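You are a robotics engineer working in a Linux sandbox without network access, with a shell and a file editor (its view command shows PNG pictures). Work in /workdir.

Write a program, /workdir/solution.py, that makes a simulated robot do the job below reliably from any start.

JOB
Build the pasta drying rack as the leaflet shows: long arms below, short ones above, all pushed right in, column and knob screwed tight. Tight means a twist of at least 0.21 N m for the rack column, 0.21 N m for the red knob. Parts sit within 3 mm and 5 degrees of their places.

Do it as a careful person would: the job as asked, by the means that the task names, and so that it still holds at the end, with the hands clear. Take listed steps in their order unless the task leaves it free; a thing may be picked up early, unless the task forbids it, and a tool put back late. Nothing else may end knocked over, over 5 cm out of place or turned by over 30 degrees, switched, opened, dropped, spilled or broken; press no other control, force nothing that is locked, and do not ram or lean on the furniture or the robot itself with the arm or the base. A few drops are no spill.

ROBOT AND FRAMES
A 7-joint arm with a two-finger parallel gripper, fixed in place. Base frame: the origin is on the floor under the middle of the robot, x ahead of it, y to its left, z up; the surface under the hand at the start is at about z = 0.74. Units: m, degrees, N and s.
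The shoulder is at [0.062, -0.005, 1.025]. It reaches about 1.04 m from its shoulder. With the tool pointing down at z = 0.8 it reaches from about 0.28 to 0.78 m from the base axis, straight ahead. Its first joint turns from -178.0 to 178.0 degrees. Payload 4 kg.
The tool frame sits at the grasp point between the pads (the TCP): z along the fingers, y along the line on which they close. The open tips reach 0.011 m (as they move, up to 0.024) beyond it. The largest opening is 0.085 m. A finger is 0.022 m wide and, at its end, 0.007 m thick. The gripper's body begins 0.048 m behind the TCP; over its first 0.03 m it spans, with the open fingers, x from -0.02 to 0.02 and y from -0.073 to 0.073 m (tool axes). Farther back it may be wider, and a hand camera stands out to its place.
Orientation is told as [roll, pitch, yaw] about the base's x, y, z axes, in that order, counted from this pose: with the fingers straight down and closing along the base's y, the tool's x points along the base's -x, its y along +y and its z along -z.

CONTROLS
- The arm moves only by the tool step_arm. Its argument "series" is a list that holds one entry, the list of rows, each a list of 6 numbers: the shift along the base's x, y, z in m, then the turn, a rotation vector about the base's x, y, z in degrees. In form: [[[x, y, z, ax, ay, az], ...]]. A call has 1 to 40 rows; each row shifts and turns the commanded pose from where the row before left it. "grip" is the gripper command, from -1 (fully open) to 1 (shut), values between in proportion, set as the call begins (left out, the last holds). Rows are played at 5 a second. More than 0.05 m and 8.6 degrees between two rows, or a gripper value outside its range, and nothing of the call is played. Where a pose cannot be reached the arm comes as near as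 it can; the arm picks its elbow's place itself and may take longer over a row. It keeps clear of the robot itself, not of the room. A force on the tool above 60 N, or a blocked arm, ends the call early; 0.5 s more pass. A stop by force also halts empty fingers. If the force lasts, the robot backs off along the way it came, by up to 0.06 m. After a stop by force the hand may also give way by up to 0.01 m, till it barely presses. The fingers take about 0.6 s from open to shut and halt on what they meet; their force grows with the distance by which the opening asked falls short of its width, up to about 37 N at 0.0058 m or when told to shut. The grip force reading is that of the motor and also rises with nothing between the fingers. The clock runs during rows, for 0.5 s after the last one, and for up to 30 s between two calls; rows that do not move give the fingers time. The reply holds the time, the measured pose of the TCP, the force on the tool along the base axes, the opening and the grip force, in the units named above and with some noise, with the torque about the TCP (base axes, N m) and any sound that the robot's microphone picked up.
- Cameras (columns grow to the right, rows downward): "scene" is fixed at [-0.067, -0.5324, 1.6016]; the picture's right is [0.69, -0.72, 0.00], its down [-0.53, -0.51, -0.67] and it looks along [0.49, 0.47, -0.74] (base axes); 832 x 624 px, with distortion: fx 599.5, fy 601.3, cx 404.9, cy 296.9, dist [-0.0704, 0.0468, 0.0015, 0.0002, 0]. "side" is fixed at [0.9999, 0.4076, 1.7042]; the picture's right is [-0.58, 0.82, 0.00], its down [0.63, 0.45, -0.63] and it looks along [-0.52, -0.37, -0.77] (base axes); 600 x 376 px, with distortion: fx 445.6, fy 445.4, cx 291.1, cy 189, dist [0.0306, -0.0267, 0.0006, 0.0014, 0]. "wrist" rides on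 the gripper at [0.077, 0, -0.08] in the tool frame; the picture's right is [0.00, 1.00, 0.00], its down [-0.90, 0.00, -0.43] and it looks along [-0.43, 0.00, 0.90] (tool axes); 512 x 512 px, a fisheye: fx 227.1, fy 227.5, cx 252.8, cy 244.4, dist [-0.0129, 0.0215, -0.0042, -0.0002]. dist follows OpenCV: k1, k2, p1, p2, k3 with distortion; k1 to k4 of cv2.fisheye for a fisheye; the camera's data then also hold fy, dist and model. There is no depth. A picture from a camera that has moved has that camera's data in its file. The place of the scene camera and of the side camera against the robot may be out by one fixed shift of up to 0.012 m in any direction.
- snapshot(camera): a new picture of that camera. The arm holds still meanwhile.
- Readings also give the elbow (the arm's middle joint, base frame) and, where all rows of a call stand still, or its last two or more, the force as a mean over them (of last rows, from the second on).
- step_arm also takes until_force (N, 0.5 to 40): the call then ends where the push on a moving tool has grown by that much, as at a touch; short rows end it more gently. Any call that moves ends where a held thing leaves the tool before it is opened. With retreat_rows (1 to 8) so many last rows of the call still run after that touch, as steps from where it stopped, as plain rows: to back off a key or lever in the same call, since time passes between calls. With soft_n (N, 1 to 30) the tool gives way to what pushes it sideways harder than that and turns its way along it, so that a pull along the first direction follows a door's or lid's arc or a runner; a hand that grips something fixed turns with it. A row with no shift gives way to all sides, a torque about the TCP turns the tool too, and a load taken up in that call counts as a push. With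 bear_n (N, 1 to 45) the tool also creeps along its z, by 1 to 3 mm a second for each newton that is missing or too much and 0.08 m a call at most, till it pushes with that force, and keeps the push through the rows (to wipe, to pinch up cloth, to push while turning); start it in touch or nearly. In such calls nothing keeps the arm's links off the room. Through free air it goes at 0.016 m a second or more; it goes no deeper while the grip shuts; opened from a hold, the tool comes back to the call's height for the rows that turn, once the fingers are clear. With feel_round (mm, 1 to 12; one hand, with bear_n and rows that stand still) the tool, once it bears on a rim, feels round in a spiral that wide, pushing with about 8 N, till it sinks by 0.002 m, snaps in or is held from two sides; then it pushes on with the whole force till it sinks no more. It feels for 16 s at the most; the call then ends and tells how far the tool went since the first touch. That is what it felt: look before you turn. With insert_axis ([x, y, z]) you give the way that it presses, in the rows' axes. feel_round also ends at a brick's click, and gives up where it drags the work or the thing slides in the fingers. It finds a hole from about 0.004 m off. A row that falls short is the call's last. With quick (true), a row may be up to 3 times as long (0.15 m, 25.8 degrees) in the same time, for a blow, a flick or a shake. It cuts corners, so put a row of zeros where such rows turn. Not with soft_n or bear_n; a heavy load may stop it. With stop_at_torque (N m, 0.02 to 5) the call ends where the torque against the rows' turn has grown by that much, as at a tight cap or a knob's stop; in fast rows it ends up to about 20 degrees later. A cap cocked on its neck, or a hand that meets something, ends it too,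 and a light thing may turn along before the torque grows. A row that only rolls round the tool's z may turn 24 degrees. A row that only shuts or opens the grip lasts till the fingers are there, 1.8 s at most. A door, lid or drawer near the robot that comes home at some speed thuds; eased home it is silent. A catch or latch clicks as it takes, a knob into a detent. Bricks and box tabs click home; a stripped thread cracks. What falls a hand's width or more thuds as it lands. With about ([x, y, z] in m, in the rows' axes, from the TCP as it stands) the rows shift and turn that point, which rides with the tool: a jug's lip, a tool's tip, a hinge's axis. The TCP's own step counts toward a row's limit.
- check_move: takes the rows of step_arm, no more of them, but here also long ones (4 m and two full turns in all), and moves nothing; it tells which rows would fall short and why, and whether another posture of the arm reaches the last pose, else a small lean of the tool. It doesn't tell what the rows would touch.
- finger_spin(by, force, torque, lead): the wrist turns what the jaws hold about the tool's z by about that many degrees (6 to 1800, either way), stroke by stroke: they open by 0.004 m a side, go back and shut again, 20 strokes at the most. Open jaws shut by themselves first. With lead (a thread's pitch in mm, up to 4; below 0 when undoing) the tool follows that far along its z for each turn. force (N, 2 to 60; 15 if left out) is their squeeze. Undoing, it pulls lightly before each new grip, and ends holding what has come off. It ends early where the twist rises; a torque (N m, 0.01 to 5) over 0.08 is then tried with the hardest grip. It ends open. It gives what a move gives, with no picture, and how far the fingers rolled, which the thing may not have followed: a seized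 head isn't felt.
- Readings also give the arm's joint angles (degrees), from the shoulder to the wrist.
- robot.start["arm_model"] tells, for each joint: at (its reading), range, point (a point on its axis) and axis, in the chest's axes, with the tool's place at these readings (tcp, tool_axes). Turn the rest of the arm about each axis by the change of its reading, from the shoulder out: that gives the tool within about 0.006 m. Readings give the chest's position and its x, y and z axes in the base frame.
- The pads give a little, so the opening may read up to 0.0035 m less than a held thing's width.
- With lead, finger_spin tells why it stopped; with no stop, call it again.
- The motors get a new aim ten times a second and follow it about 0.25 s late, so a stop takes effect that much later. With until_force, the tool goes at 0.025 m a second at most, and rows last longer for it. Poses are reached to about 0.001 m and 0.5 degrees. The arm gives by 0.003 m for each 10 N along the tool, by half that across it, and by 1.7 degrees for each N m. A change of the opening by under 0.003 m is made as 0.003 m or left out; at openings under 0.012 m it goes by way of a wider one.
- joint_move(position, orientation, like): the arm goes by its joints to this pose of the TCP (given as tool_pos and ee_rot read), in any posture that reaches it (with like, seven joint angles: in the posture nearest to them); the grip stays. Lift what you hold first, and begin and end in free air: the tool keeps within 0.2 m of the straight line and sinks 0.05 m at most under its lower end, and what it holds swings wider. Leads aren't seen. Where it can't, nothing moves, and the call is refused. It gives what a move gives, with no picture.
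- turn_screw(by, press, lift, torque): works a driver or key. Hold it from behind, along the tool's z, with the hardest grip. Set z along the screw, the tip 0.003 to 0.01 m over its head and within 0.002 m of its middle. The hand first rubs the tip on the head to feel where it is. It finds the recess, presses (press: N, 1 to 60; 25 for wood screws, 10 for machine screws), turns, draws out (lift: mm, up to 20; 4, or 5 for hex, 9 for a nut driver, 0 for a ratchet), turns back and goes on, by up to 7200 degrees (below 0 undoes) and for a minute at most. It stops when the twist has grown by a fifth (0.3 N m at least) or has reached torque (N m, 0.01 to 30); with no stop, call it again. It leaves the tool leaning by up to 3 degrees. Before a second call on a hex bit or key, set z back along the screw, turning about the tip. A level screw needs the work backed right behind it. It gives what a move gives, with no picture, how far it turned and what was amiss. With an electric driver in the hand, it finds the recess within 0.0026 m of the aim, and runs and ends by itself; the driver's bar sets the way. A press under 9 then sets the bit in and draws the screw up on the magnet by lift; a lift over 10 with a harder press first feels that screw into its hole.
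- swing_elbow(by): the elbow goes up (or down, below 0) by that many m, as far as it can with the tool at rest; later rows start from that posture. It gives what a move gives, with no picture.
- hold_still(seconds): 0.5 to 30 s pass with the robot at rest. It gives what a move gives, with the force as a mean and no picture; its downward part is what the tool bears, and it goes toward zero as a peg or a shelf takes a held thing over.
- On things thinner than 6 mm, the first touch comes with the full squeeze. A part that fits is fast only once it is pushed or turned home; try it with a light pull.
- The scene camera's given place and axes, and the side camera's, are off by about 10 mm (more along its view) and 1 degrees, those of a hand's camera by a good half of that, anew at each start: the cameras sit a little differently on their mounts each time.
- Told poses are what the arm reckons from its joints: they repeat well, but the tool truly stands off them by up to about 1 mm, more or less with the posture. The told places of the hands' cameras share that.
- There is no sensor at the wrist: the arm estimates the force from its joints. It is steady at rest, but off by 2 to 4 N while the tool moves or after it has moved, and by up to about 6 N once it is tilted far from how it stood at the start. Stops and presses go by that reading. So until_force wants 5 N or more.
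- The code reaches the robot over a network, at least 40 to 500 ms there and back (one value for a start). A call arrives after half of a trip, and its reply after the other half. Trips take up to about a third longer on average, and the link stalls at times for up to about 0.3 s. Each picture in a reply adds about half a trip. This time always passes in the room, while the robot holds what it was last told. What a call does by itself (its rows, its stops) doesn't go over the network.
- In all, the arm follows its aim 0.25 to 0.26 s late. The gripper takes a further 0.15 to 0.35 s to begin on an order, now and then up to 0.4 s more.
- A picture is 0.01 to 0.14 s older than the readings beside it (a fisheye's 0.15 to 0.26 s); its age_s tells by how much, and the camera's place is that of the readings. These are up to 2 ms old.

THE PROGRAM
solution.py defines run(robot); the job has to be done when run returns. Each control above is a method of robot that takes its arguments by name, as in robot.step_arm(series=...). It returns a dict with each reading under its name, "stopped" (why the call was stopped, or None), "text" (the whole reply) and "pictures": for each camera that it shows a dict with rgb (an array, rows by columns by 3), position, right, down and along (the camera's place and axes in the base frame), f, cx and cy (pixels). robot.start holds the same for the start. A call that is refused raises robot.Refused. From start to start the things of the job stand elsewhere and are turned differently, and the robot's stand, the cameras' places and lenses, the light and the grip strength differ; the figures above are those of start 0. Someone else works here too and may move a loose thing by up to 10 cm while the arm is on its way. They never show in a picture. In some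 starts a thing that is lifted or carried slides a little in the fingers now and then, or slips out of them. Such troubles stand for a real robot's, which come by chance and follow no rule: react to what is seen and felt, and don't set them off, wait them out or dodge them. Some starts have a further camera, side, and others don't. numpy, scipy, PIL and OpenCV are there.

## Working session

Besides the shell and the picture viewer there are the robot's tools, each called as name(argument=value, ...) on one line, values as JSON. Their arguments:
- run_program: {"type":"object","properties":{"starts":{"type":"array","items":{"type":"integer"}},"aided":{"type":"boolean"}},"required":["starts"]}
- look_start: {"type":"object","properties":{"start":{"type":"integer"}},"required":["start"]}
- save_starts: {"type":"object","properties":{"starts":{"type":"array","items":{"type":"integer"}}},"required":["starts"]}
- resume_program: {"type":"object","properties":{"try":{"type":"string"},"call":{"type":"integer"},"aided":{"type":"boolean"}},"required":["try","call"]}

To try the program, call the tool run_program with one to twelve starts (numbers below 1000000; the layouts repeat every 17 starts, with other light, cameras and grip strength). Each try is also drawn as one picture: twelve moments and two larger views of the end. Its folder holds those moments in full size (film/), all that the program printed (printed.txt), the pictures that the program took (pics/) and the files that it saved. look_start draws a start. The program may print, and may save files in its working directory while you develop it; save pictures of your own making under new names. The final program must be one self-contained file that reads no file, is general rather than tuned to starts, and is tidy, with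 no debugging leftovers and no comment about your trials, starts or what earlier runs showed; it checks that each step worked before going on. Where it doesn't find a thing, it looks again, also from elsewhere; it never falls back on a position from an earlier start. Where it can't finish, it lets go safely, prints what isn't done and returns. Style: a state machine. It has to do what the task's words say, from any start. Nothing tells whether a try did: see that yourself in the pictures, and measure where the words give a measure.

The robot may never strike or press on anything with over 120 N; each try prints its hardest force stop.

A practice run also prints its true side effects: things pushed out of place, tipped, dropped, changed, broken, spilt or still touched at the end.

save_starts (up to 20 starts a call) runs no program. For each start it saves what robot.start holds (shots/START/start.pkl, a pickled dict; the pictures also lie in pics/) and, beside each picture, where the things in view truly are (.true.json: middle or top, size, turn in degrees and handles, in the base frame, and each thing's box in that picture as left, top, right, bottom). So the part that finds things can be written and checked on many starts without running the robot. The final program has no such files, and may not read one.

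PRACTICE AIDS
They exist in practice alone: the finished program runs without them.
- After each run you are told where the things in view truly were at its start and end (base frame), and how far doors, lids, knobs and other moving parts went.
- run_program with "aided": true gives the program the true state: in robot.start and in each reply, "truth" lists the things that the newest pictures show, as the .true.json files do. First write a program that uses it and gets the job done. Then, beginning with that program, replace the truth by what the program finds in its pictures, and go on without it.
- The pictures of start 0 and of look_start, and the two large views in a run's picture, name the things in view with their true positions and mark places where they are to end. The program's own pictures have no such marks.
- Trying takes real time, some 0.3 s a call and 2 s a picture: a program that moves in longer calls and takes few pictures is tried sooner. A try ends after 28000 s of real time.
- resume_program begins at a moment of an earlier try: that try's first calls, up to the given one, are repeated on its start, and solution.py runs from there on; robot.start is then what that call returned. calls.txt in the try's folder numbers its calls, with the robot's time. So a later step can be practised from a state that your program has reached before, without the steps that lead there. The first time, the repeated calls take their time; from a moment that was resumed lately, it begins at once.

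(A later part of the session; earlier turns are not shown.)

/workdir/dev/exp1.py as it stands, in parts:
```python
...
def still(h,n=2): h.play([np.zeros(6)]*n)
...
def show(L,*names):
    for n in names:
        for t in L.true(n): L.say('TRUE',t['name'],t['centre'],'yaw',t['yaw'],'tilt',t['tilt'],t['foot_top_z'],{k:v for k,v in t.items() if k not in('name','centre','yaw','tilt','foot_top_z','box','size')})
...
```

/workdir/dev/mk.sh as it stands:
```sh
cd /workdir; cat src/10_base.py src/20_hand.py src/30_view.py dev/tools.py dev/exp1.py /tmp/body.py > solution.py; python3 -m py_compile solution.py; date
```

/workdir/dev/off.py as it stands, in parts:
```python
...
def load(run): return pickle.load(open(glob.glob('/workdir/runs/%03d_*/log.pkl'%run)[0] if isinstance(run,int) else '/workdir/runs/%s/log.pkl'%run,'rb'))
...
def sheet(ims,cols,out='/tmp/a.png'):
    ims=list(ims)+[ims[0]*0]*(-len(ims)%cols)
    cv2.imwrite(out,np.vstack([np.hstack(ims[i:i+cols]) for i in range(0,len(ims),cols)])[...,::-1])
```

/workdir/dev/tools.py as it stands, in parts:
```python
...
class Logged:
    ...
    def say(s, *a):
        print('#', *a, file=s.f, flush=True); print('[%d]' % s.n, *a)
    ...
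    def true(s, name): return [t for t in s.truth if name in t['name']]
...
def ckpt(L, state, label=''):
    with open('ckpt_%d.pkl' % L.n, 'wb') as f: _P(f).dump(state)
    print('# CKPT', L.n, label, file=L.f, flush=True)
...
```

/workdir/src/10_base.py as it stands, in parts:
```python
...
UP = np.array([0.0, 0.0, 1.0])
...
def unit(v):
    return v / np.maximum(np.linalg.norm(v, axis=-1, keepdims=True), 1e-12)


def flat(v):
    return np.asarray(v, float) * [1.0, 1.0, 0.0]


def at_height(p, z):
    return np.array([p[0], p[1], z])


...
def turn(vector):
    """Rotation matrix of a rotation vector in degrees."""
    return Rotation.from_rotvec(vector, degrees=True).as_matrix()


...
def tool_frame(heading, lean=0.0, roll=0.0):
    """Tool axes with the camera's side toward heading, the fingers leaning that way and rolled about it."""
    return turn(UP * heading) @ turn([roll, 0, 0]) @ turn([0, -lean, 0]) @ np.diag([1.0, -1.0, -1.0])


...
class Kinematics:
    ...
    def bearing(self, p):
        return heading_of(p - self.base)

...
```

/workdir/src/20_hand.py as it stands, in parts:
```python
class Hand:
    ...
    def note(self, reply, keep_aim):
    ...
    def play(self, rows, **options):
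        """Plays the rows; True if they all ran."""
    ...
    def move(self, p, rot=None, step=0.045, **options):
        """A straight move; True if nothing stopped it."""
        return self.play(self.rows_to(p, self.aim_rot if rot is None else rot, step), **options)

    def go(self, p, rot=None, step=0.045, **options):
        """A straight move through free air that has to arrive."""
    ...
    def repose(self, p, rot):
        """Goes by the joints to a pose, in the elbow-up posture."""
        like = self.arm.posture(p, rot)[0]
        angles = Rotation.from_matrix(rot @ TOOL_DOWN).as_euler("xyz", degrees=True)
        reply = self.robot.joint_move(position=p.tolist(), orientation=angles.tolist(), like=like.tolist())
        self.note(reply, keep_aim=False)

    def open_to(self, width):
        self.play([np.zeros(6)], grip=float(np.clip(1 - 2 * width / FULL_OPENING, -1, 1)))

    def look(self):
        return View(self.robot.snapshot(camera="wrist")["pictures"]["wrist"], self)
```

```bash
cd /workdir; ls runs; cut -c1-420 runs/009_start7/trace.txt; cat > /tmp/v.py <<'E'
import sys; sys.path.insert(0,'/workdir/dev')
from off import *
P=load(9); ims=[]
for p in P:
    if p['cam']=='wrist': ims.append(np.clip(p['rgb']*1.5,0,255).astype('uint8'))
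    else: ims.append(cv2.resize(p['rgb'][130:386,150:406],(512,512),interpolation=cv2.INTER_CUBIC))
sheet(ims[1:7],3)
E
python3 /tmp/v.py
```

```text
002_start7
003_start7
004_start5
005_start5
006_start5
007_start7
008_start7
009_start7
# heading 120 (array([52.3282, 48.985 ,  0.    , 91.5047, 44.8688, 68.0029, 39.3991]), np.float64(48.997064388872445))
71 joint_move {} -> t 106.1 [0.48, 0.2316, 0.936] [0.7, -44.6, -60.5] F [0.6, -1.7, -2.3] T [-0.1, 0.01, -0.07] op 0.0285 43.1 q [54, 40, 1, 87, 41, 77, 48] 
72 step_arm {'series': (2, [0.3, -0.0, -64.0, -0.1, 0.1, 0.0])} -> t 107.2 [0.4808, 0.2321, 0.8723] [0.8, -44.7, -60.6] F [1.1, -1.7, -1.8] T [-0.02, -0.02, -0.11] op 0.0285 43.3 q [54, 46, 1, 90, 42, 71, 42] 
73 step_arm {'series': (2, [0.0, 0.0, 0.0, 0.0, 0.0, 0.0])} -> t 108.4 [0.4803, 0.2316, 0.872] [0.7, -44.6, -60.5] F [0.6, -0.5, -1.7] T [-0.21, -0.01, -0.07] op 0.0285 42.5 q [54, 46, 1, 90, 42, 71, 42] mean force: [0.65, -0.5, -1.81]
74 snapshot {'camera': 'wrist'}  pic 0
# foot [2.4, -1.0, -0.0] 0.48295454545454547 collar [0.6, -0.7, 27.0] 0.7919463087248322 col [0.8, -0.4, 65.5] [ 0.0011 -0.0006  1.    ] 1.0
75 step_arm {'series': (1, [-0.1, -0.2, -5.1, 0.0, 0.0, 0.0])} -> t 110.0 [0.4806, 0.2317, 0.8662] [0.6, -44.7, -60.5] F [1.5, -0.4, -0.3] T [0.0, 0.16, -0.28] op 0.0285 42.5 q [54, 46, 1, 90, 43, 70, 42] 
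76 step_arm {'series': (2, [0.0, 0.0, 0.0, 0.0, 0.0, 0.0])} -> t 111.1 [0.4806, 0.2318, 0.8666] [0.7, -44.6, -60.5] F [1.6, -0.3, -0.3] T [0.0, 0.16, -0.31] op 0.0285 42.2 q [54, 46, 1, 90, 42, 70, 42] mean force: [1.5, -0.37, -0.3]
77 snapshot {'camera': 'wrist'}  pic 1
# foot [2.5, -1.1, -0.0] 0.4715909090909091 collar [0.6, -0.6, 27.0] 0.7536231884057971 col [1.0, -0.2, 59.9] [0.0006 0.0009 1.    ] 1.0
78 step_arm {'series': (1, [-0.1, -0.0, 0.2, 0.0, 0.0, 0.0])} -> t 112.7 [0.4806, 0.2318, 0.8665] [0.7, -44.6, -60.5] F [1.5, -0.4, -0.4] T [-0.01, 0.15, -0.3] op 0.0285 42.6 q [54, 46, 1, 90, 42, 70, 42] 
79 step_arm {'series': (2, [0.0, 0.0, 0.0, 0.0, 0.0, 0.0])} -> t 113.9 [0.4806, 0.2318, 0.8666] [0.7, -44.6, -60.5] F [1.5, -0.4, -0.4] T [0.0, 0.15, -0.3] op 0.0285 43.2 q [54, 46, 1, 90, 42, 70, 42] mean force: [1.52, -0.35, -0.31]
# CKPT 79 above stud
80 step_arm {'series': (8, [-0.1, -0.1, -15.8, 0.0, 0.0, 0.0]), 'until_force': 8} -> t 116.0 [0.4804, 0.2319, 0.8626] [0.7, -44.6, -60.5] F [1.4, -1.2, 1.1] T [0.17, 0.02, -0.36] op 0.0285 43.0 q [54, 47, 1, 90, 43, 70, 42] stopped in row 6: the force on the tool changed by as much as was asked; the commanded pose now lies on the row's line, as far along as the tool got
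# down [0.2, 0.4, 56.6] [ 1.4 -1.2  1.1]
81 snapshot {'camera': 'wrist'}  pic 2
82 snapshot {'camera': 'scene'}  pic 3
# TRUE rack column [0.487, 0.221, 0.897] yaw 121.0 tilt 1 [0.797, 0.997] {}
# CKPT 82 touch
83 step_arm {'series': (5, [0.0, 0.0, -1.5, 0.0, 0.0, -30.0]), 'about': [0.0056010305115256065, -0.011304689068481588, -0.0665011946320394], 'stop_at_torque': 0.5} -> t 119.5 [0.4872, 0.2328, 0.8626] [0.1, -44.2, -90.1] F [-0.5, -1.6, -0.8] T [-0.07, 0.02, 0.02] op 0.0285 43.5 q [48, 57, 4, 65, 26, 92, 37] stopped in row 5: the torque grew by the amount asked; the commanded pose is now the measured one
84 step_arm {'series': (2, [0.0, 0.0, 0.0, 0.0, 0.0, 0.0])} -> t 120.6 [0.4872, 0.2329, 0.8626] [0.2, -44.2, -90.1] F [-0.2, -1.8, -1.0] T [-0.06, 0.01, 0.01] op 0.0285 43.0 q [48, 57, 4, 65, 26, 92, 37] mean force: [-0.34, -1.84, -0.82]
# turned [0.2, 0.6, 56.5] [-0.2 -1.8 -1. ] [-0.06, 0.01, 0.01]
85 step_arm {'series': (5, [0.0, 0.0, -1.5, 0.0, 0.0, -30.0]), 'about': [-0.001203337767419821, -0.012124828415969652, -0.06658165617732303], 'stop_at_torque': 0.5} -> t 122.5 [0.4928, 0.2311, 0.8606] [0.3, -44.6, -120.3] F [0.7, -1.2, -1.8] T [-0.13, 0.12, -0.25] op 0.0285 42.8 q [40, 67, 6, 42, 12, 111, 25] 
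86 step_arm {'series': (2, [0.0, 0.0, 0.0, 0.0, 0.0, 0.0])} -> t 123.7 [0.4926, 0.2309, 0.8606] [0.2, -44.5, -120.2] F [1.0, -2.0, -1.7] T [0.04, 0.18, -0.33] op 0.0285 42.7 q [40, 67, 6, 43, 12, 111, 25] mean force: [1.0, -1.98, -1.73]
# turned [-0.5, 0.5, 54.6] [ 1.  -2.  -1.7] [0.04, 0.18, -0.33]
87 step_arm {'series': (5, [0.0, 0.0, -1.5, 0.0, 0.0, -30.0]), 'about': [-0.007297079780375582, -0.010187484788004714, -0.066517247429426], 'stop_at_torque': 0.5} -> t 125.3 [0.4969, 0.2288, 0.8623] [0.0, -43.3, -138.2] F [-2.3, -0.8, 0.5] T [-0.14, 0.05, -0.03] op 0.0285 42.6 q [33, 70, 6, 34, 3, 118, 13] out of reach, approached as far as the arm can: row 4 (row 4: joint 6 at its end (1 is at the shoulder); short b
88 step_arm {'series': (2, [0.0, 0.0, 0.0, 0.0, 0.0, 0.0])} -> t 126.5 [0.4968, 0.2289, 0.8623] [0.2, -43.3, -138.2] F [-1.9, -0.8, 1.9] T [-0.14, 0.07, -0.05] op 0.0285 42.6 q [33, 70, 6, 34, 4, 118, 13] mean force: [-1.95, -0.77, 1.42]
# turned [1.9, 2.2, 56.0] [-1.9 -0.8  1.9] [-0.14, 0.07, -0.05]
89 snapshot {'camera': 'wrist'}  pic 4
90 snapshot {'camera': 'scene'}  pic 5
# TRUE rack column [0.487, 0.221, 0.897] yaw 43.0 tilt 1 [0.796, 0.997] {}
91 step_arm {'series': (1, [0.0, 0.0, 0.0, 0.0, 0.0, 0.0]), 'grip': -0.4117647058823528} -> t 128.8 [0.4967, 0.229, 0.8613] [0.2, -42.8, -138.1] F [1.3, -0.2, -0.4] T [-0.16, 0.1, -0.16] op 0.0601 0.1 q [33, 70, 6, 35, 3, 117, 13] mean force: [0.44, -0.34, 0.41]
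92 step_arm {'series': (5, [0.0, 0.0, 0.0, 0.0, 0.0, 0.0])} -> t 130.6 [0.4967, 0.229, 0.8614] [0.2, -42.8, -138.2] F [1.3, -0.1, -0.4] T [-0.18, 0.1, -0.16] op 0.0601 0.1 q [33, 70, 6, 35, 3, 117, 13] mean force: [1.29, -0.12, -0.34]
93 snapshot {'camera': 'wrist'}  pic 6
94 snapshot {'camera': 'scene'}  pic 7
# TRUE rack column [0.487, 0.221, 0.89] yaw 44.0 tilt 0 [0.79, 0.99] {}
# CKPT 94 released
```

View /tmp/a.png

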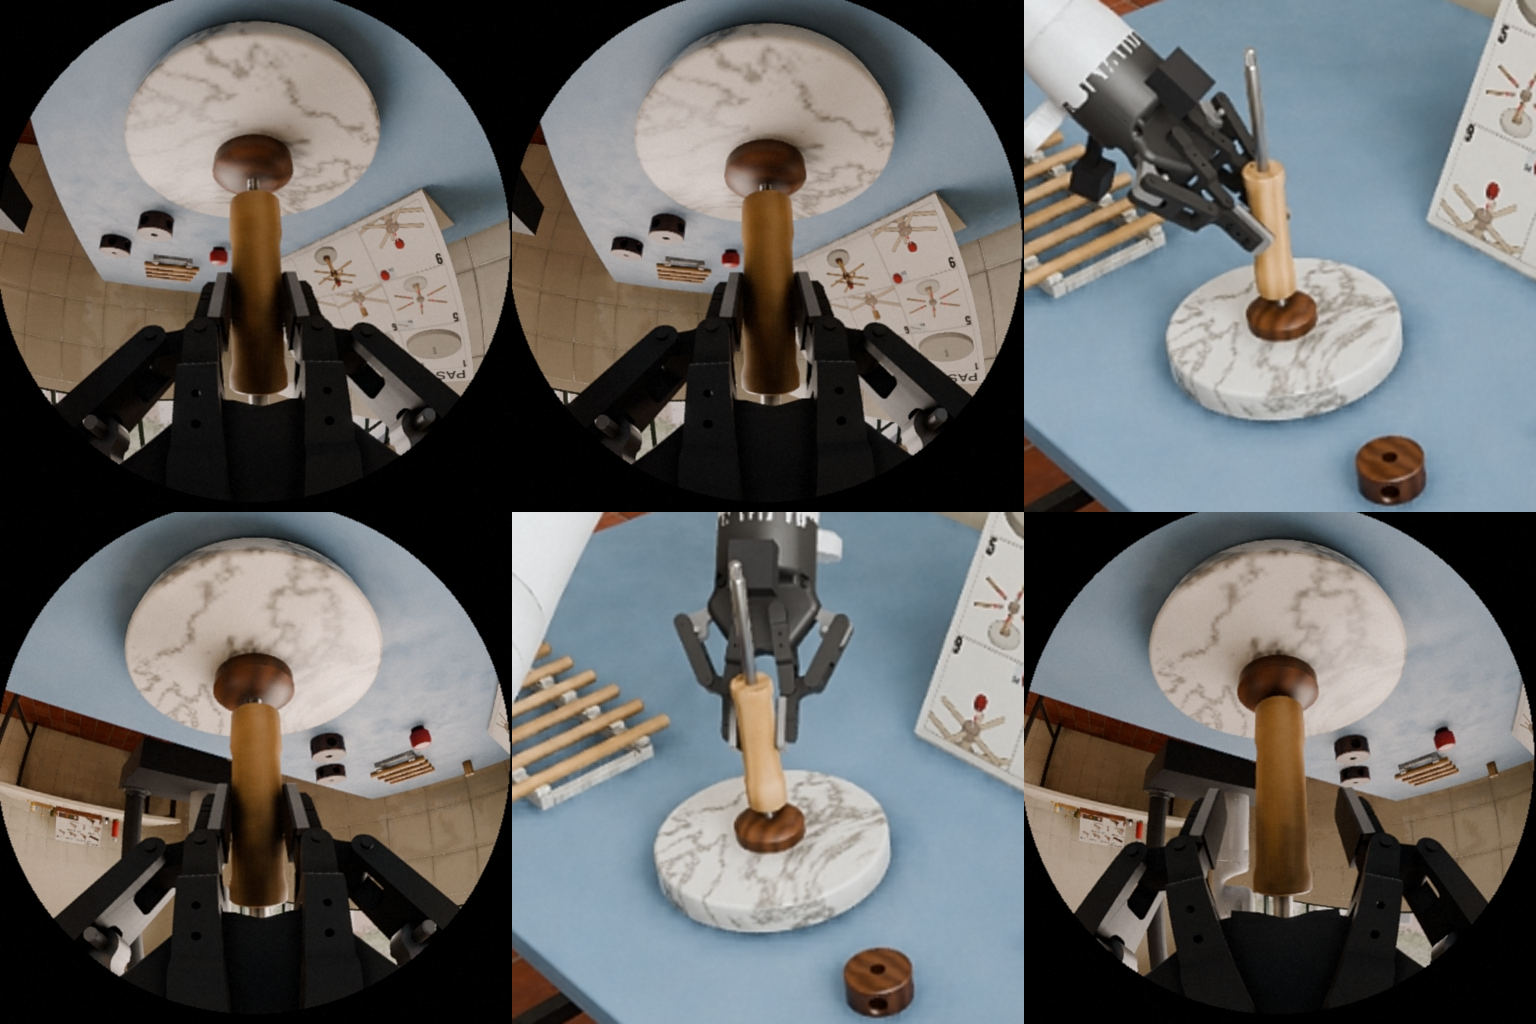

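```bash
cd /workdir; cat > /tmp/body.py <<'E'
RESUME=(9,94)
def body(s,h,L):
    foot=s.foot
    h.go(h.aim_p-unit(flat(h.aim_rot[:,2]))*0.05+UP*0.03); h.go(at_height(h.aim_p,1.04))
    rot=tool_frame(h.arm.bearing(foot.base),0)
    h.open_to(0.03)
    h.repose(foot.base+UP*0.29,rot); still(h); h.look()
    h.go(foot.base+UP*0.225,rot,step=0.02); still(h); h.look()
    ckpt(L,s,'round rod')
    for k in range(3):
        h.note(L.finger_spin(by=720,force=30,torque=0.3,lead=1.25),False); print(h.reply['text']); L.snapshot(camera='scene'); show(L,'column','marble','collar')
    h.look()
    ckpt(L,s,'spun')
E
sh dev/mk.sh
```

```text
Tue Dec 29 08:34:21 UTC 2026
```

resume_program(try="009_start7", call=94, aided=true)

```text
start 7: the program crashed; ended at 135 s after 3 calls; force stops 0; side effects: none; picture: runs/010_start7/film.png
truly, at the start (base frame, m): marble foot middle [0.487, 0.221, 0.768], turned -57.0 degrees; dark foot collar middle [0.55, -0.341, 0.749], turned 8.0 degrees; large hub middle [0.382, -0.068, 0.752], turned -141.0 degrees; long rack arm middle [0.45, 0.621, 0.758], turned -89.0 degrees; long rack arm middle [0.45, 0.583, 0.758], turned -89.0 degrees; long rack arm middle [0.451, 0.545, 0.758], turned -89.0 degrees; long rack arm middle [0.452, 0.507, 0.758], turned -89.0 degrees; long rack arm middle [0.452, 0.469, 0.758], turned -89.0 degrees; long rack arm middle [0.453, 0.431, 0.758], turned -89.0 degrees; spacer sleeve middle [0.659, -0.354, 0.758], turned -27.0 degrees; small hub middle [0.442, 0.046, 0.752], turned -43.0 degrees; short rack arm middle [0.498, -0.126, 0.758], turned -84.0 degrees; short rack arm middle [0.502, -0.164, 0.758], turned -84.0 degrees; short rack arm middle [0.506, -0.202, 0.758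], turned -84.0 degrees; short rack arm middle [0.51, -0.24, 0.758], turned -84.0 degrees; rack column middle [0.623, -0.16, 0.754], turned -79.0 degrees
truly, at the end (base frame, m): marble foot middle [0.487, 0.221, 0.768], turned -57.0 degrees; dark foot collar middle [0.487, 0.221, 0.776], turned 67.0 degrees; large hub middle [0.382, -0.068, 0.752], turned -141.0 degrees; long rack arm middle [0.45, 0.621, 0.758], turned -89.0 degrees; long rack arm middle [0.45, 0.583, 0.758], turned -89.0 degrees; long rack arm middle [0.451, 0.545, 0.758], turned -89.0 degrees; long rack arm middle [0.452, 0.507, 0.758], turned -89.0 degrees; long rack arm middle [0.452, 0.469, 0.758], turned -89.0 degrees; long rack arm middle [0.453, 0.431, 0.758], turned -89.0 degrees; spacer sleeve middle [0.659, -0.354, 0.758], turned -27.0 degrees; small hub middle [0.442, 0.046, 0.752], turned -43.0 degrees; short rack arm middle [0.498, -0.126, 0.758], turned -84.0 degrees; short rack arm middle [0.502, -0.164, 0.758], turned -84.0 degrees; short rack arm middle [0.506, -0.202, 0.758], turned -84.0 degrees; short rack arm middle [0.51, -0.24, 0.758], turned -84.0 degrees; rack column middle [0.487, 0.221, 0.89], turned 44.0 degrees
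Traceback (most recent call last):
  File "solution.py", line 572, in run
    try: body(s,s.h,L)
         ~~~~^^^^^^^^^
  File "solution.py", line 577, in body
    h.go(h.aim_p-unit(flat(h.aim_rot[:,2]))*0.05+UP*0.03); h.go(at_height(h.aim_p,1.04))
    ~~~~^^^^^^^^^^^^^^^^^^^^^^^^^^^^^^^^^^^^^^^^^^^^^^^^^
  File "solution.py", line 197, in go
    raise Trouble("the arm does not reach the pose")
<run_path>.Trouble: the arm does not reach the pose
```

```bash
cd /workdir; python3 - <<'E'
s=open('/tmp/body.py').read()
s=s.replace("h.go(h.aim_p-unit(flat(h.aim_rot[:,2]))*0.05+UP*0.03); h.go(at_height(h.aim_p,1.04))","h.move(h.aim_p,turn(UP*50)@h.aim_rot); h.move(h.aim_p-unit(flat(h.aim_rot[:,2]))*0.05+UP*0.03); h.move(at_height(h.aim_p,1.04))")
open('/tmp/body.py','w').write(s)
E
sh dev/mk.sh
```

```text
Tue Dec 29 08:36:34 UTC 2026
```

resume_program(try="009_start7", call=94, aided=true)

```text
start 7: the program ran to its end; ended at 327 s after 17 calls; force stops 0; side effects: none; picture: runs/011_start7/film.png
truly, at the start (base frame, m): marble foot middle [0.487, 0.221, 0.768], turned -57.0 degrees; dark foot collar middle [0.55, -0.341, 0.749], turned 8.0 degrees; large hub middle [0.382, -0.068, 0.752], turned -141.0 degrees; long rack arm middle [0.45, 0.621, 0.758], turned -89.0 degrees; long rack arm middle [0.45, 0.583, 0.758], turned -89.0 degrees; long rack arm middle [0.451, 0.545, 0.758], turned -89.0 degrees; long rack arm middle [0.452, 0.507, 0.758], turned -89.0 degrees; long rack arm middle [0.452, 0.469, 0.758], turned -89.0 degrees; long rack arm middle [0.453, 0.431, 0.758], turned -89.0 degrees; spacer sleeve middle [0.659, -0.354, 0.758], turned -27.0 degrees; small hub middle [0.442, 0.046, 0.752], turned -43.0 degrees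; short rack arm middle [0.498, -0.126, 0.758], turned -84.0 degrees; short rack arm middle [0.502, -0.164, 0.758], turned -84.0 degrees; short rack arm middle [0.506, -0.202, 0.758], turned -84.0 degrees; short rack arm middle [0.51, -0.24, 0.758], turned -84.0 degrees; rack column middle [0.623, -0.16, 0.754], turned -79.0 degrees
truly, at the end (base frame, m): marble foot middle [0.487, 0.221, 0.768], turned -57.0 degrees; dark foot collar middle [0.487, 0.221, 0.776], turned 67.0 degrees; large hub middle [0.382, -0.068, 0.752], turned -141.0 degrees; long rack arm middle [0.45, 0.621, 0.758], turned -89.0 degrees; long rack arm middle [0.45, 0.583, 0.758], turned -89.0 degrees; long rack arm middle [0.451, 0.545, 0.758], turned -89.0 degrees; long rack arm middle [0.452, 0.507, 0.758], turned -89.0 degrees; long rack arm middle [0.452, 0.469, 0.758], turned -89.0 degrees; long rack arm middle [0.453, 0.431, 0.758], turned -89.0 degrees; spacer sleeve middle [0.659, -0.354, 0.758], turned -27.0 degrees; small hub middle [0.442, 0.046, 0.752], turned -43.0 degrees; short rack arm middle [0.498, -0.126, 0.758], turned -84.0 degrees; short rack arm middle [0.502, -0.164, 0.758], turned -84.0 degrees; short rack arm middle [0.506, -0.202, 0.758], turned -84.0 degrees; short rack arm middle [0.51, -0.24, 0.758], turned -84.0 degrees; rack column middle [0.487, 0.221, 0.885], turned 48.0 degrees
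t: 197.3
tool_pos: [0.4877, 0.2204, 0.9646]
ee_rot: [-0.1, 0.0, 27.2]
wrist_force: [1.3, 0.5, 0.6]
mean force: [1.35, 0.3, 0.39]
torque: [-0.11, 0.22, -0.08]
opening: 0.0156
finger_force: 0.2
joint angles: [57.6, 32.9, 49.7, 87.4, -25.8, 71.7, -157.0]
elbow: [0.1909, 0.1928, 1.375]
chest position: [0.0001, 0.0001, 1.0249]
chest axes: [[1.0, 0.0, 0.0], [0.0, 1.0, 0.0], [0.0, 0.0, 1.0]]
fingers rolled: 720.0
strokes: 5
[106] TRUE rack column [0.487, 0.221, 0.887] yaw 44.0 tilt 0 [0.787, 0.987] {}
[106] TRUE marble foot [0.487, 0.221, 0.768] yaw -57.0 tilt 0 [0.74, 0.797] {}
[106] TRUE dark foot collar [0.487, 0.221, 0.776] yaw 67.0 tilt 0 [0.767, 0.785] {}
t: 257.8
tool_pos: [0.4869, 0.2198, 0.9633]
ee_rot: [0.0, 0.2, 27.2]
wrist_force: [1.7, -0.3, 0.4]
mean force: [1.73, -0.37, 0.31]
torque: [0.14, 0.12, -0.17]
opening: 0.0156
finger_force: 0.1
joint angles: [57.4, 32.9, 49.3, 87.6, -25.7, 71.6, -157.2]
elbow: [0.1919, 0.1919, 1.375]
chest position: [0.0001, 0.0001, 1.0249]
chest axes: [[1.0, 0.0, 0.0], [0.0, 1.0, 0.0], [0.0, 0.0, 1.0]]
fingers rolled: 720.0
strokes: 5
[108] TRUE rack column [0.487, 0.221, 0.885] yaw 48.0 tilt 0 [0.785, 0.985] {}
[108] TRUE marble foot [0.487, 0.221, 0.768] yaw -57.0 tilt 0 [0.74, 0.797] {}
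[108] TRUE dark foot collar [0.487, 0.221, 0.776] yaw 67.0 tilt 0 [0.767, 0.785] {}
t: 325.6
tool_pos: [0.4875, 0.2205, 0.9648]
ee_rot: [0.0, -0.1, 28.4]
wrist_force: [0.4, -0.3, 0.9]
mean force: [1.07, -0.18, 0.46]
torque: [-0.06, -0.01, -0.25]
opening: 0.0156
finger_force: 0.0
joint angles: [57.1, 32.5, 48.5, 87.5, -25.1, 71.2, -156.5]
elbow: [0.191, 0.1889, 1.3771]
chest position: [0.0001, 0.0001, 1.0249]
chest axes: [[1.0, 0.0, 0.0], [0.0, 1.0, 0.0], [0.0, 0.0, 1.0]]
fingers rolled: 720.0
strokes: 5
[110] TRUE rack column [0.487, 0.221, 0.885] yaw 48.0 tilt 0 [0.785, 0.985] {}
[110] TRUE marble foot [0.487, 0.221, 0.768] yaw -57.0 tilt 0 [0.74, 0.797] {}
[110] TRUE dark foot collar [0.487, 0.221, 0.776] yaw 67.0 tilt 0 [0.767, 0.785] {}
```

```bash
cd /workdir; grep CKPT runs/011_start7/trace.txt; cat > /tmp/body.py <<'E'
RESUME=(11,111)
def tz(L,h,label):
    L.snapshot(camera='scene'); c=L.true('column')[0]; f=L.true('marble')[0]
    L.say(label,'yaw %.1f'%h.reply['ee_rot'][2],'T',h.reply['torque'],'F',h.force,'col',c['yaw'],c['centre'],'foot',f['yaw'],h.reply['stopped'], h.reply.get('sound'))
def body(s,h,L):
    foot=s.foot
    h.note(L.swing_elbow(by=0.3),True)
    h.play([np.r_[0,0,0,0,0,20]]*6); h.go(foot.base+UP*0.215); 
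    for k in range(3): h.play([np.r_[0,0,0,0,0,-2]]*3); L.say('free',h.reply['torque'])
    h.open_to(0); tz(L,h,'gripped %.4f %.1f'%(h.opening,h.reply['finger_force']))
    for k in range(8):
        h.play([np.r_[0,0,0,0,0,-1.5]]*2); tz(L,h,'roll')
    h.play([np.r_[0,0,0,0,0,-2]]*15); tz(L,h,'roll30')
    h.open_to(0.03); tz(L,h,'open')
    ckpt(L,s,'rod hard')
    h.go(foot.base+UP*0.29); 
    rot=tool_frame(h.arm.bearing(foot.base)+80,45); h.open_to(0.06)
    p=foot.base+UP*0.125-rot[:,2]*0.008
    h.repose(p-rot[:,2]*0.0+UP*.16-flat(rot[:,2])*.1,rot); h.go(p-flat(rot[:,2])*.1); h.go(p); 
    ab=lambda: (foot.base+UP*.125-h.p).tolist()
    for k in range(3): h.play([np.r_[0,0,0,0,0,-2]]*3,about=ab()); L.say('free',h.reply['torque'])
    ckpt(L,s,'round wood')
    h.open_to(0); tz(L,h,'gripped %.4f'%h.opening)
    for k in range(12):
        h.play([np.r_[0,0,0,0,0,-1.5]]*2,about=ab()); tz(L,h,'swing')
    h.open_to(0.06); tz(L,h,'open')
    ckpt(L,s,'wood hard')
E
sh dev/mk.sh
```

```text
# CKPT 104 round rod
# CKPT 111 spun
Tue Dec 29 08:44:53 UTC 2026
```

resume_program(try="011_start7", call=111, aided=true)

```text
start 7: the program ran to its end; ended at 409 s after 66 calls; force stops 0; side effects: none; picture: runs/012_start7/film.png
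truly, at the start (base frame, m): marble foot middle [0.487, 0.221, 0.768], turned -57.0 degrees; dark foot collar middle [0.55, -0.341, 0.749], turned 8.0 degrees; large hub middle [0.382, -0.068, 0.752], turned -141.0 degrees; long rack arm middle [0.45, 0.621, 0.758], turned -89.0 degrees; long rack arm middle [0.45, 0.583, 0.758], turned -89.0 degrees; long rack arm middle [0.451, 0.545, 0.758], turned -89.0 degrees; long rack arm middle [0.452, 0.507, 0.758], turned -89.0 degrees; long rack arm middle [0.452, 0.469, 0.758], turned -89.0 degrees; long rack arm middle [0.453, 0.431, 0.758], turned -89.0 degrees; spacer sleeve middle [0.659, -0.354, 0.758], turned -27.0 degrees; small hub middle [0.442, 0.046, 0.752], turned -43.0 degrees; short rack arm middle [0.498, -0.126, 0.758], turned -84.0 degrees; short rack arm middle [0.502, -0.164, 0.758], turned -84.0 degrees; short rack arm middle [0.506, -0.202, 0.758], turned -84.0 degrees; short rack arm middle [0.51, -0.24, 0.758], turned -84.0 degrees; rack column middle [0.623, -0.16, 0.754], turned -79.0 degrees
truly, at the end (base frame, m): marble foot middle [0.487, 0.22, 0.768], turned -58.0 degrees; dark foot collar middle [0.487, 0.22, 0.776], turned 66.0 degrees; large hub middle [0.382, -0.068, 0.752], turned -141.0 degrees; long rack arm middle [0.45, 0.621, 0.758], turned -89.0 degrees; long rack arm middle [0.45, 0.583, 0.758], turned -89.0 degrees; long rack arm middle [0.451, 0.545, 0.758], turned -89.0 degrees; long rack arm middle [0.452, 0.507, 0.758], turned -89.0 degrees; long rack arm middle [0.452, 0.469, 0.758], turned -89.0 degrees; long rack arm middle [0.453, 0.431, 0.758], turned -89.0 degrees; spacer sleeve middle [0.659, -0.354, 0.758], turned -27.0 degrees; small hub middle [0.442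, 0.046, 0.752], turned -43.0 degrees; short rack arm middle [0.498, -0.126, 0.758], turned -84.0 degrees; short rack arm middle [0.502, -0.164, 0.758], turned -84.0 degrees; short rack arm middle [0.506, -0.202, 0.758], turned -84.0 degrees; short rack arm middle [0.51, -0.24, 0.758], turned -84.0 degrees; rack column middle [0.487, 0.22, 0.885], turned 38.0 degrees
0 [0.487, 0.221, 0.885] foot -57.0 None None
[127] roll yaw 118.6 T [0.2, 0.1, 0.22] F [2.2 1.3 0.6] col 47.0 [0.487, 0.221, 0.885] foot -57.0 None None
[129] roll yaw 115.6 T [0.14, 0.26, -0.11] F [2.7 2.6 0.6] col 47.0 [0.487, 0.221, 0.885] foot -57.0 None None
[131] roll yaw 112.4 T [0.02, 0.38, -0.22] F [2.9 2.2 0.1] col 47.0 [0.487, 0.221, 0.885] foot -57.0 None None
[133] roll yaw 109.6 T [0.32, 0.09, 0.05] F [1.1 1.7 0.1] col 47.0 [0.487, 0.221, 0.885] foot -57.0 None None
[135] roll yaw 106.3 T [0.11, 0.34, 0.0] F [ 2.6  3.  -0.2] col 47.0 [0.487, 0.221, 0.885] foot -57.0 None None
[137] roll30 yaw 76.6 T [0.06, 0.13, -0.13] F [ 3.7  3.3 -0.1] col 47.0 [0.487, 0.221, 0.885] foot -57.0 None None
[139] open yaw 76.6 T [0.02, 0.14, -0.21] F [-0.2  0.4 -0.2] col 47.0 [0.487, 0.221, 0.885] foot -57.0 None None
[147] free [-0.21, 0.15, -0.07]
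[148] free [0.08, 0.36, -0.07]
[149] free [-0.11, 0.19, -0.03]
[151] gripped 0.0281 yaw -91.0 T [-0.11, 0.37, -0.14] F [ 3.5  0.  -0.1] col 47.0 [0.487, 0.221, 0.885] foot -57.0 None None
[153] swing yaw -93.6 T [-0.05, 0.44, -0.04] F [4.4 0.7 2.4] col 46.0 [0.487, 0.221, 0.885] foot -57.0 None None
[155] swing yaw -96.2 T [0.0, 0.13, -0.01] F [3.7 0.1 2.4] col 45.0 [0.487, 0.221, 0.885] foot -57.0 None None
[157] swing yaw -99.4 T [0.04, 0.1, 0.06] F [6.2 0.8 2.4] col 44.0 [0.487, 0.221, 0.885] foot -57.0 None None
[159] swing yaw -102.1 T [-0.18, 0.35, 0.26] F [6.6 1.  2.7] col 43.0 [0.487, 0.221, 0.885] foot -57.0 None None
[161] swing yaw -104.8 T [-0.05, 0.41, 0.47] F [6.9 1.4 1.1] col 41.0 [0.487, 0.221, 0.885] foot -57.0 None None
[163] swing yaw -108.2 T [-0.09, 0.47, 0.5] F [7.5 1.3 4. ] col 40.0 [0.487, 0.221, 0.885] foot -57.0 None None
[165] swing yaw -111.1 T [-0.04, 0.59, 0.71] F [8.  0.3 1.7] col 39.0 [0.487, 0.22, 0.885] foot -58.0 None None
[167] swing yaw -114.6 T [0.25, 0.7, 0.53] F [ 7.  -0.5  1.5] col 38.0 [0.487, 0.22, 0.885] foot -58.0 None None
[169] swing yaw -117.2 T [-0.17, 0.28, 0.25] F [7.5 2.1 1.2] col 38.0 [0.487, 0.22, 0.885] foot -58.0 None None
[171] swing yaw -120.1 T [0.17, 0.36, 0.24] F [6.6 1.1 1.2] col 38.0 [0.487, 0.22, 0.885] foot -58.0 None None
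[173] swing yaw -123.3 T [0.18, 0.22, 0.24] F [7.5 1.5 0.7] col 38.0 [0.487, 0.22, 0.885] foot -58.0 None None
[175] swing yaw -126.2 T [0.45, 0.22, 0.44] F [7.8 1.5 0.6] col 38.0 [0.487, 0.22, 0.885] foot -58.0 None None
[177] open yaw -126.5 T [0.28, 0.15, 0.13] F [ 1.3 -0.7  0.3] col 38.0 [0.487, 0.22, 0.885] foot -58.0 None None
```

```bash
cd /workdir; head -14 runs/012_start7/printed.txt; grep -v snapshot runs/012_start7/trace.txt | grep -v '^#' | cut -c1-260 | sed -n '1,8p;16,45p'
```

```text
[115] free [0.03, 0.22, -0.17]
[116] free [-0.09, 0.05, -0.06]
[117] free [-0.06, 0.14, -0.18]
[119] gripped 0.0101 42.9 yaw 130.3 T [0.08, 0.17, -0.17] F [2.8 1.8 0.1] col 48.0 [0.487, 0.221, 0.885] foot -57.0 None None
[121] roll yaw 127.3 T [0.02, 0.33, -0.09] F [ 4.   1.3 -0.6] col 48.0 [0.487, 0.221, 0.885] foot -57.0 None None
[123] roll yaw 124.5 T [-0.08, -0.04, -0.05] F [ 1.8  1.5 -0.1] col 48.0 [0.487, 0.221, 0.885] foot -57.0 None None
[125] roll yaw 121.7 T [-0.21, 0.29, 0.01] F [ 2.9  2.7 -0.2] col 48.0 [0.487, 0.221, 0.885] foot -57.0 None None
[127] roll yaw 118.6 T [0.2, 0.1, 0.22] F [2.2 1.3 0.6] col 47.0 [0.487, 0.221, 0.885] foot -57.0 None None
[129] roll yaw 115.6 T [0.14, 0.26, -0.11] F [2.7 2.6 0.6] col 47.0 [0.487, 0.221, 0.885] foot -57.0 None None
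[131] roll yaw 112.4 T [0.02, 0.38, -0.22] F [2.9 2.2 0.1] col 47.0 [0.487, 0.221, 0.885] foot -57.0 None None
[133] roll yaw 109.6 T [0.32, 0.09, 0.05] F [1.1 1.7 0.1] col 47.0 [0.487, 0.221, 0.885] foot -57.0 None None
[135] roll yaw 106.3 T [0.11, 0.34, 0.0] F [ 2.6  3.  -0.2] col 47.0 [0.487, 0.221, 0.885] foot -57.0 None None
[137] roll30 yaw 76.6 T [0.06, 0.13, -0.13] F [ 3.7  3.3 -0.1] col 47.0 [0.487, 0.221, 0.885] foot -57.0 None None
[139] open yaw 76.6 T [0.02, 0.14, -0.21] F [-0.2  0.4 -0.2] col 47.0 [0.487, 0.221, 0.885] foot -57.0 None None
112 swing_elbow {'by': 0.3} -> t 328.2 [0.4875, 0.2209, 0.9647] [0.0, -0.1, 28.4] F [0.6, -0.2, -0.4] T [0.04, 0.02, -0.19] op 0.0156 0.1 q [44, 28, 26, 87, -13, 68, -168] out of reach, approached as far as the arm can: row 1
113 step_arm {'series': (6, [0.0, 0.0, 0.0, 0.0, 0.0, 120.0])} -> t 331.1 [0.4872, 0.2215, 0.9644] [0.0, 0.2, 148.0] F [0.8, -0.4, 0.4] T [0.01, 0.12, -0.22] op 0.0156 0.1 q [-8, 43, -65, 85, 39, 78, -92] 
114 step_arm {'series': (1, [-1.7, -0.3, -10.3, 0.0, 0.0, 0.0])} -> t 332.9 [0.4866, 0.2208, 0.9543] [0.1, 0.1, 148.0] F [1.3, 0.2, 1.4] T [0.28, 0.07, -0.16] op 0.0156 0.0 q [-8, 43, -64, 86, 40, 76, -92] 
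115 step_arm {'series': (3, [0.0, 0.0, 0.0, 0.0, 0.0, -6.0])} -> t 334.2 [0.4865, 0.221, 0.9546] [0.0, 0.2, 142.0] F [0.9, 0.8, -0.3] T [0.03, 0.22, -0.17] op 0.0156 0.1 q [-7, 42, -63, 86, 38, 75, -97] 
116 step_arm {'series': (3, [0.0, 0.0, 0.0, 0.0, 0.0, -6.0])} -> t 335.6 [0.4864, 0.2204, 0.9542] [0.1, 0.2, 136.1] F [0.6, 0.7, 0.9] T [-0.09, 0.05, -0.06] op 0.0156 0.1 q [-7, 41, -61, 86, 37, 75, -102] 
117 step_arm {'series': (3, [0.0, 0.0, 0.0, 0.0, 0.0, -6.0])} -> t 337.0 [0.486, 0.2207, 0.9542] [0.1, 0.2, 130.2] F [1.3, 1.1, -0.2] T [-0.06, 0.14, -0.18] op 0.0156 0.1 q [-6, 41, -60, 86, 36, 74, -108] 
118 step_arm {'series': (1, [0.0, 0.0, 0.0, 0.0, 0.0, 0.0]), 'grip': 1.0} -> t 338.4 [0.4865, 0.2212, 0.9545] [0.0, 0.2, 130.3] F [2.8, 1.8, 0.1] T [0.08, 0.17, -0.17] op 0.0101 42.9 q [-6, 41, -60, 86, 37, 74, -108] mean force: [2.26, 1.51, 0.1]
120 step_arm {'series': (2, [0.0, 0.0, 0.0, 0.0, 0.0, -3.0])} -> t 340.0 [0.4863, 0.2214, 0.9545] [-0.1, 0.1, 127.3] F [4.0, 1.3, -0.6] T [0.02, 0.33, -0.09] op 0.0101 42.8 q [-6, 41, -60, 86, 36, 74, -110] 
136 step_arm {'series': (15, [0.0, 0.0, 0.0, 0.0, 0.0, -30.0])} -> t 355.8 [0.4877, 0.2212, 0.9544] [0.0, -0.3, 76.6] F [3.7, 3.3, -0.1] T [0.06, 0.13, -0.13] op 0.0101 42.9 q [-1, 36, -46, 86, 26, 70, -153] 
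138 step_arm {'series': (1, [0.0, 0.0, 0.0, 0.0, 0.0, 0.0]), 'grip': 0.2941176470588236} -> t 358.0 [0.4877, 0.2212, 0.9544] [0.0, -0.3, 76.6] F [-0.2, 0.4, -0.2] T [0.02, 0.14, -0.21] op 0.03 0.1 q [-1, 36, -46, 86, 26, 70, -153] mean force: [0.01, 0.67, -0.1
140 step_arm {'series': (2, [-0.2, -0.2, 75.1, 0.0, 0.0, 0.0])} -> t 359.5 [0.4856, 0.221, 1.0294] [0.2, 0.0, 76.1] F [0.8, 0.3, -0.8] T [-0.06, 0.15, -0.16] op 0.03 0.0 q [0, 32, -48, 77, 23, 81, -150] 
141 step_arm {'series': (1, [0.0, 0.0, 0.0, 0.0, 0.0, 0.0]), 'grip': -0.4117647058823528} -> t 361.1 [0.4857, 0.2206, 1.0301] [0.3, 0.1, 76.1] F [0.4, 0.0, 0.1] T [-0.02, 0.06, -0.25] op 0.0601 0.1 q [0, 32, -48, 77, 23, 82, -150] mean force: [0.49, 0.02, 0.13
142 joint_move {} -> t 375.7 [0.5087, 0.1476, 1.0308] [0.0, 45.1, -72.8] F [-0.1, 0.9, 1.3] T [-0.05, 0.06, -0.05] op 0.0601 0.0 q [-9, 33, -3, 81, -39, 88, 123] 
143 step_arm {'series': (4, [-0.1, -0.3, -160.6, 0.0, 0.0, 0.0])} -> t 377.5 [0.5087, 0.1476, 0.869] [0.0, 45.1, -72.7] F [0.8, 0.6, 1.4] T [-0.18, 0.17, 0.03] op 0.0601 0.1 q [-9, 46, -4, 91, -41, 70, 137] 
144 step_arm {'series': (1, [-0.1, -0.3, 1.2, -0.0, -0.0, -0.1])} -> t 378.5 [0.5095, 0.1465, 0.8709] [0.0, 45.0, -72.7] F [0.8, 0.6, 0.7] T [-0.08, 0.26, 0.11] op 0.0601 0.0 q [-9, 46, -3, 91, -41, 70, 137] 
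145 step_arm {'series': (1, [-0.9, 0.8, -0.7, 0.1, 0.0, -0.1])} -> t 379.4 [0.5077, 0.1475, 0.8704] [0.0, 45.0, -72.7] F [0.4, 1.2, 1.4] T [-0.14, 0.32, -0.02] op 0.0601 0.1 q [-9, 46, -4, 91, -41, 70, 137] 
146 step_arm {'series': (2, [-20.8, 67.4, -0.1, 0.0, 0.0, 0.0])} -> t 380.6 [0.4866, 0.2152, 0.8698] [-0.1, 44.9, -72.8] F [1.4, -0.9, 1.6] T [-0.1, 0.21, 0.15] op 0.0601 0.0 q [-3, 44, -5, 96, -45, 63, 135] 
147 step_arm {'series': (3, [0.0, 0.0, 0.0, 0.0, 0.0, -6.0]), 'about': [-0.0007963523572059317, 0.0050026697838849166, -0.005269342501870833]} -> t 382.0 [0.4866, 0.2144, 0.8697] [-0.2, 44.9, -78.8] F [1.0, -0.1, 1.0] T [-0.21, 0.15, -0.07] op 0.0601 0.1 q [-4
148 step_arm {'series': (3, [0.0, 0.0, 0.0, 0.0, 0.0, -6.0]), 'about': [-0.0007963523572059317, 0.005802669783884912, -0.005169342501870844]} -> t 383.4 [0.4854, 0.2147, 0.8701] [-0.3, 45.0, -85.3] F [1.0, 0.2, 0.0] T [0.08, 0.36, -0.07] op 0.0601 0.2 q [-5, 4
149 step_arm {'series': (3, [0.0, 0.0, 0.0, 0.0, 0.0, -6.0]), 'about': [0.0004036476427940472, 0.005502669783884917, -0.0055693425018708]} -> t 384.8 [0.4853, 0.214, 0.8703] [-0.1, 45.3, -90.9] F [1.5, 0.0, 1.3] T [-0.11, 0.19, -0.03] op 0.0601 0.1 q [-6, 38, 
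150 step_arm {'series': (1, [0.0, 0.0, 0.0, 0.0, 0.0, 0.0]), 'grip': 1.0} -> t 386.3 [0.4874, 0.2136, 0.8706] [0.1, 45.2, -91.0] F [3.5, 0.0, -0.1] T [-0.11, 0.37, -0.14] op 0.0281 42.7 q [-6, 38, -7, 110, -59, 49, 137] mean force: [2.63, 0.27, 0.6]
152 step_arm {'series': (2, [0.0, 0.0, 0.0, 0.0, 0.0, -3.0]), 'about': [-0.0015963523572059546, 0.006602669783884907, -0.006069342501870856]} -> t 387.9 [0.4871, 0.2139, 0.8707] [0.5, 45.2, -93.6] F [4.4, 0.7, 2.4] T [-0.05, 0.44, -0.04] op 0.0281 42.8 q [-6, 
154 step_arm {'series': (2, [0.0, 0.0, 0.0, 0.0, 0.0, -3.0]), 'about': [-0.0012963523572059321, 0.006302669783884912, -0.006169342501870845]} -> t 389.6 [0.4871, 0.2139, 0.8706] [0.5, 45.2, -96.2] F [3.7, 0.1, 2.4] T [0.0, 0.13, -0.01] op 0.0281 43.1 q [-7, 37
156 step_arm {'series': (2, [0.0, 0.0, 0.0, 0.0, 0.0, -3.0]), 'about': [-0.0012963523572059321, 0.006302669783884912, -0.006069342501870856]} -> t 391.2 [0.4867, 0.214, 0.8705] [0.4, 45.3, -99.4] F [6.2, 0.8, 2.4] T [0.04, 0.1, 0.06] op 0.0281 43.3 q [-7, 36, 
158 step_arm {'series': (2, [0.0, 0.0, 0.0, 0.0, 0.0, -3.0]), 'about': [-0.0008963523572059762, 0.006202669783884923, -0.005969342501870867]} -> t 392.8 [0.4865, 0.2144, 0.8704] [0.4, 45.1, -102.1] F [6.6, 1.0, 2.7] T [-0.18, 0.35, 0.26] op 0.0281 42.4 q [-7, 
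160 step_arm {'series': (2, [0.0, 0.0, 0.0, 0.0, 0.0, -3.0]), 'about': [-0.0006963523572059427, 0.005802669783884912, -0.005869342501870767]} -> t 394.4 [0.4862, 0.2145, 0.8704] [0.3, 45.0, -104.8] F [6.9, 1.4, 1.1] T [-0.05, 0.41, 0.47] op 0.0277 42.5 q [-7, 
162 step_arm {'series': (2, [0.0, 0.0, 0.0, 0.0, 0.0, -3.0]), 'about': [-0.0003963523572059757, 0.005702669783884923, -0.005869342501870767]} -> t 396.0 [0.4855, 0.2142, 0.8705] [0.1, 45.2, -108.2] F [7.5, 1.3, 4.0] T [-0.09, 0.47, 0.5] op 0.0281 42.3 q [-8, 3
164 step_arm {'series': (2, [0.0, 0.0, 0.0, 0.0, 0.0, -3.0]), 'about': [0.0003036476427940582, 0.0060026697838849175, -0.005969342501870867]} -> t 397.7 [0.485, 0.2138, 0.8704] [0.1, 45.1, -111.1] F [8.0, 0.3, 1.7] T [-0.04, 0.59, 0.71] op 0.0281 43.2 q [-8, 3
166 step_arm {'series': (2, [0.0, 0.0, 0.0, 0.0, 0.0, -3.0]), 'about': [0.0008036476427940586, 0.006402669783884929, -0.005869342501870767]} -> t 399.4 [0.4849, 0.2145, 0.8705] [-0.1, 45.1, -114.6] F [7.0, -0.5, 1.5] T [0.25, 0.7, 0.53] op 0.0281 43.2 q [-7, 3
168 step_arm {'series': (2, [0.0, 0.0, 0.0, 0.0, 0.0, -3.0]), 'about': [0.0009036476427940476, 0.005702669783884923, -0.005969342501870867]} -> t 401.0 [0.4849, 0.215, 0.8704] [0.2, 45.0, -117.2] F [7.5, 2.1, 1.2] T [-0.17, 0.28, 0.25] op 0.0281 42.6 q [-6, 32
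170 step_arm {'series': (2, [0.0, 0.0, 0.0, 0.0, 0.0, -3.0]), 'about': [0.0009036476427940476, 0.005202669783884922, -0.005869342501870767]} -> t 402.6 [0.4849, 0.2152, 0.8701] [0.2, 45.3, -120.1] F [6.6, 1.1, 1.2] T [0.17, 0.36, 0.24] op 0.0281 42.9 q [-4, 32
172 step_arm {'series': (2, [0.0, 0.0, 0.0, 0.0, 0.0, -3.0]), 'about': [0.0009036476427940476, 0.0050026697838849166, -0.0055693425018708]} -> t 404.2 [0.4846, 0.215, 0.8701] [0.1, 45.4, -123.3] F [7.5, 1.5, 0.7] T [0.18, 0.22, 0.24] op 0.0281 42.9 q [-2, 31, 
174 step_arm {'series': (2, [0.0, 0.0, 0.0, 0.0, 0.0, -3.0]), 'about': [0.00120364764279407, 0.005202669783884922, -0.0055693425018708]} -> t 405.8 [0.4844, 0.2153, 0.8702] [0.2, 45.4, -126.2] F [7.8, 1.5, 0.6] T [0.45, 0.22, 0.44] op 0.0281 42.4 q [1, 30, -8,
176 step_arm {'series': (1, [0.0, 0.0, 0.0, 0.0, 0.0, 0.0]), 'grip': -0.4117647058823528} -> t 408.1 [0.4844, 0.2153, 0.8702] [0.2, 45.3, -126.5] F [1.3, -0.7, 0.3] T [0.28, 0.15, 0.13] op 0.0597 0.0 q [1, 30, -8, 134, -122, 32, 164] mean force: [1.48, -0.69, 
```

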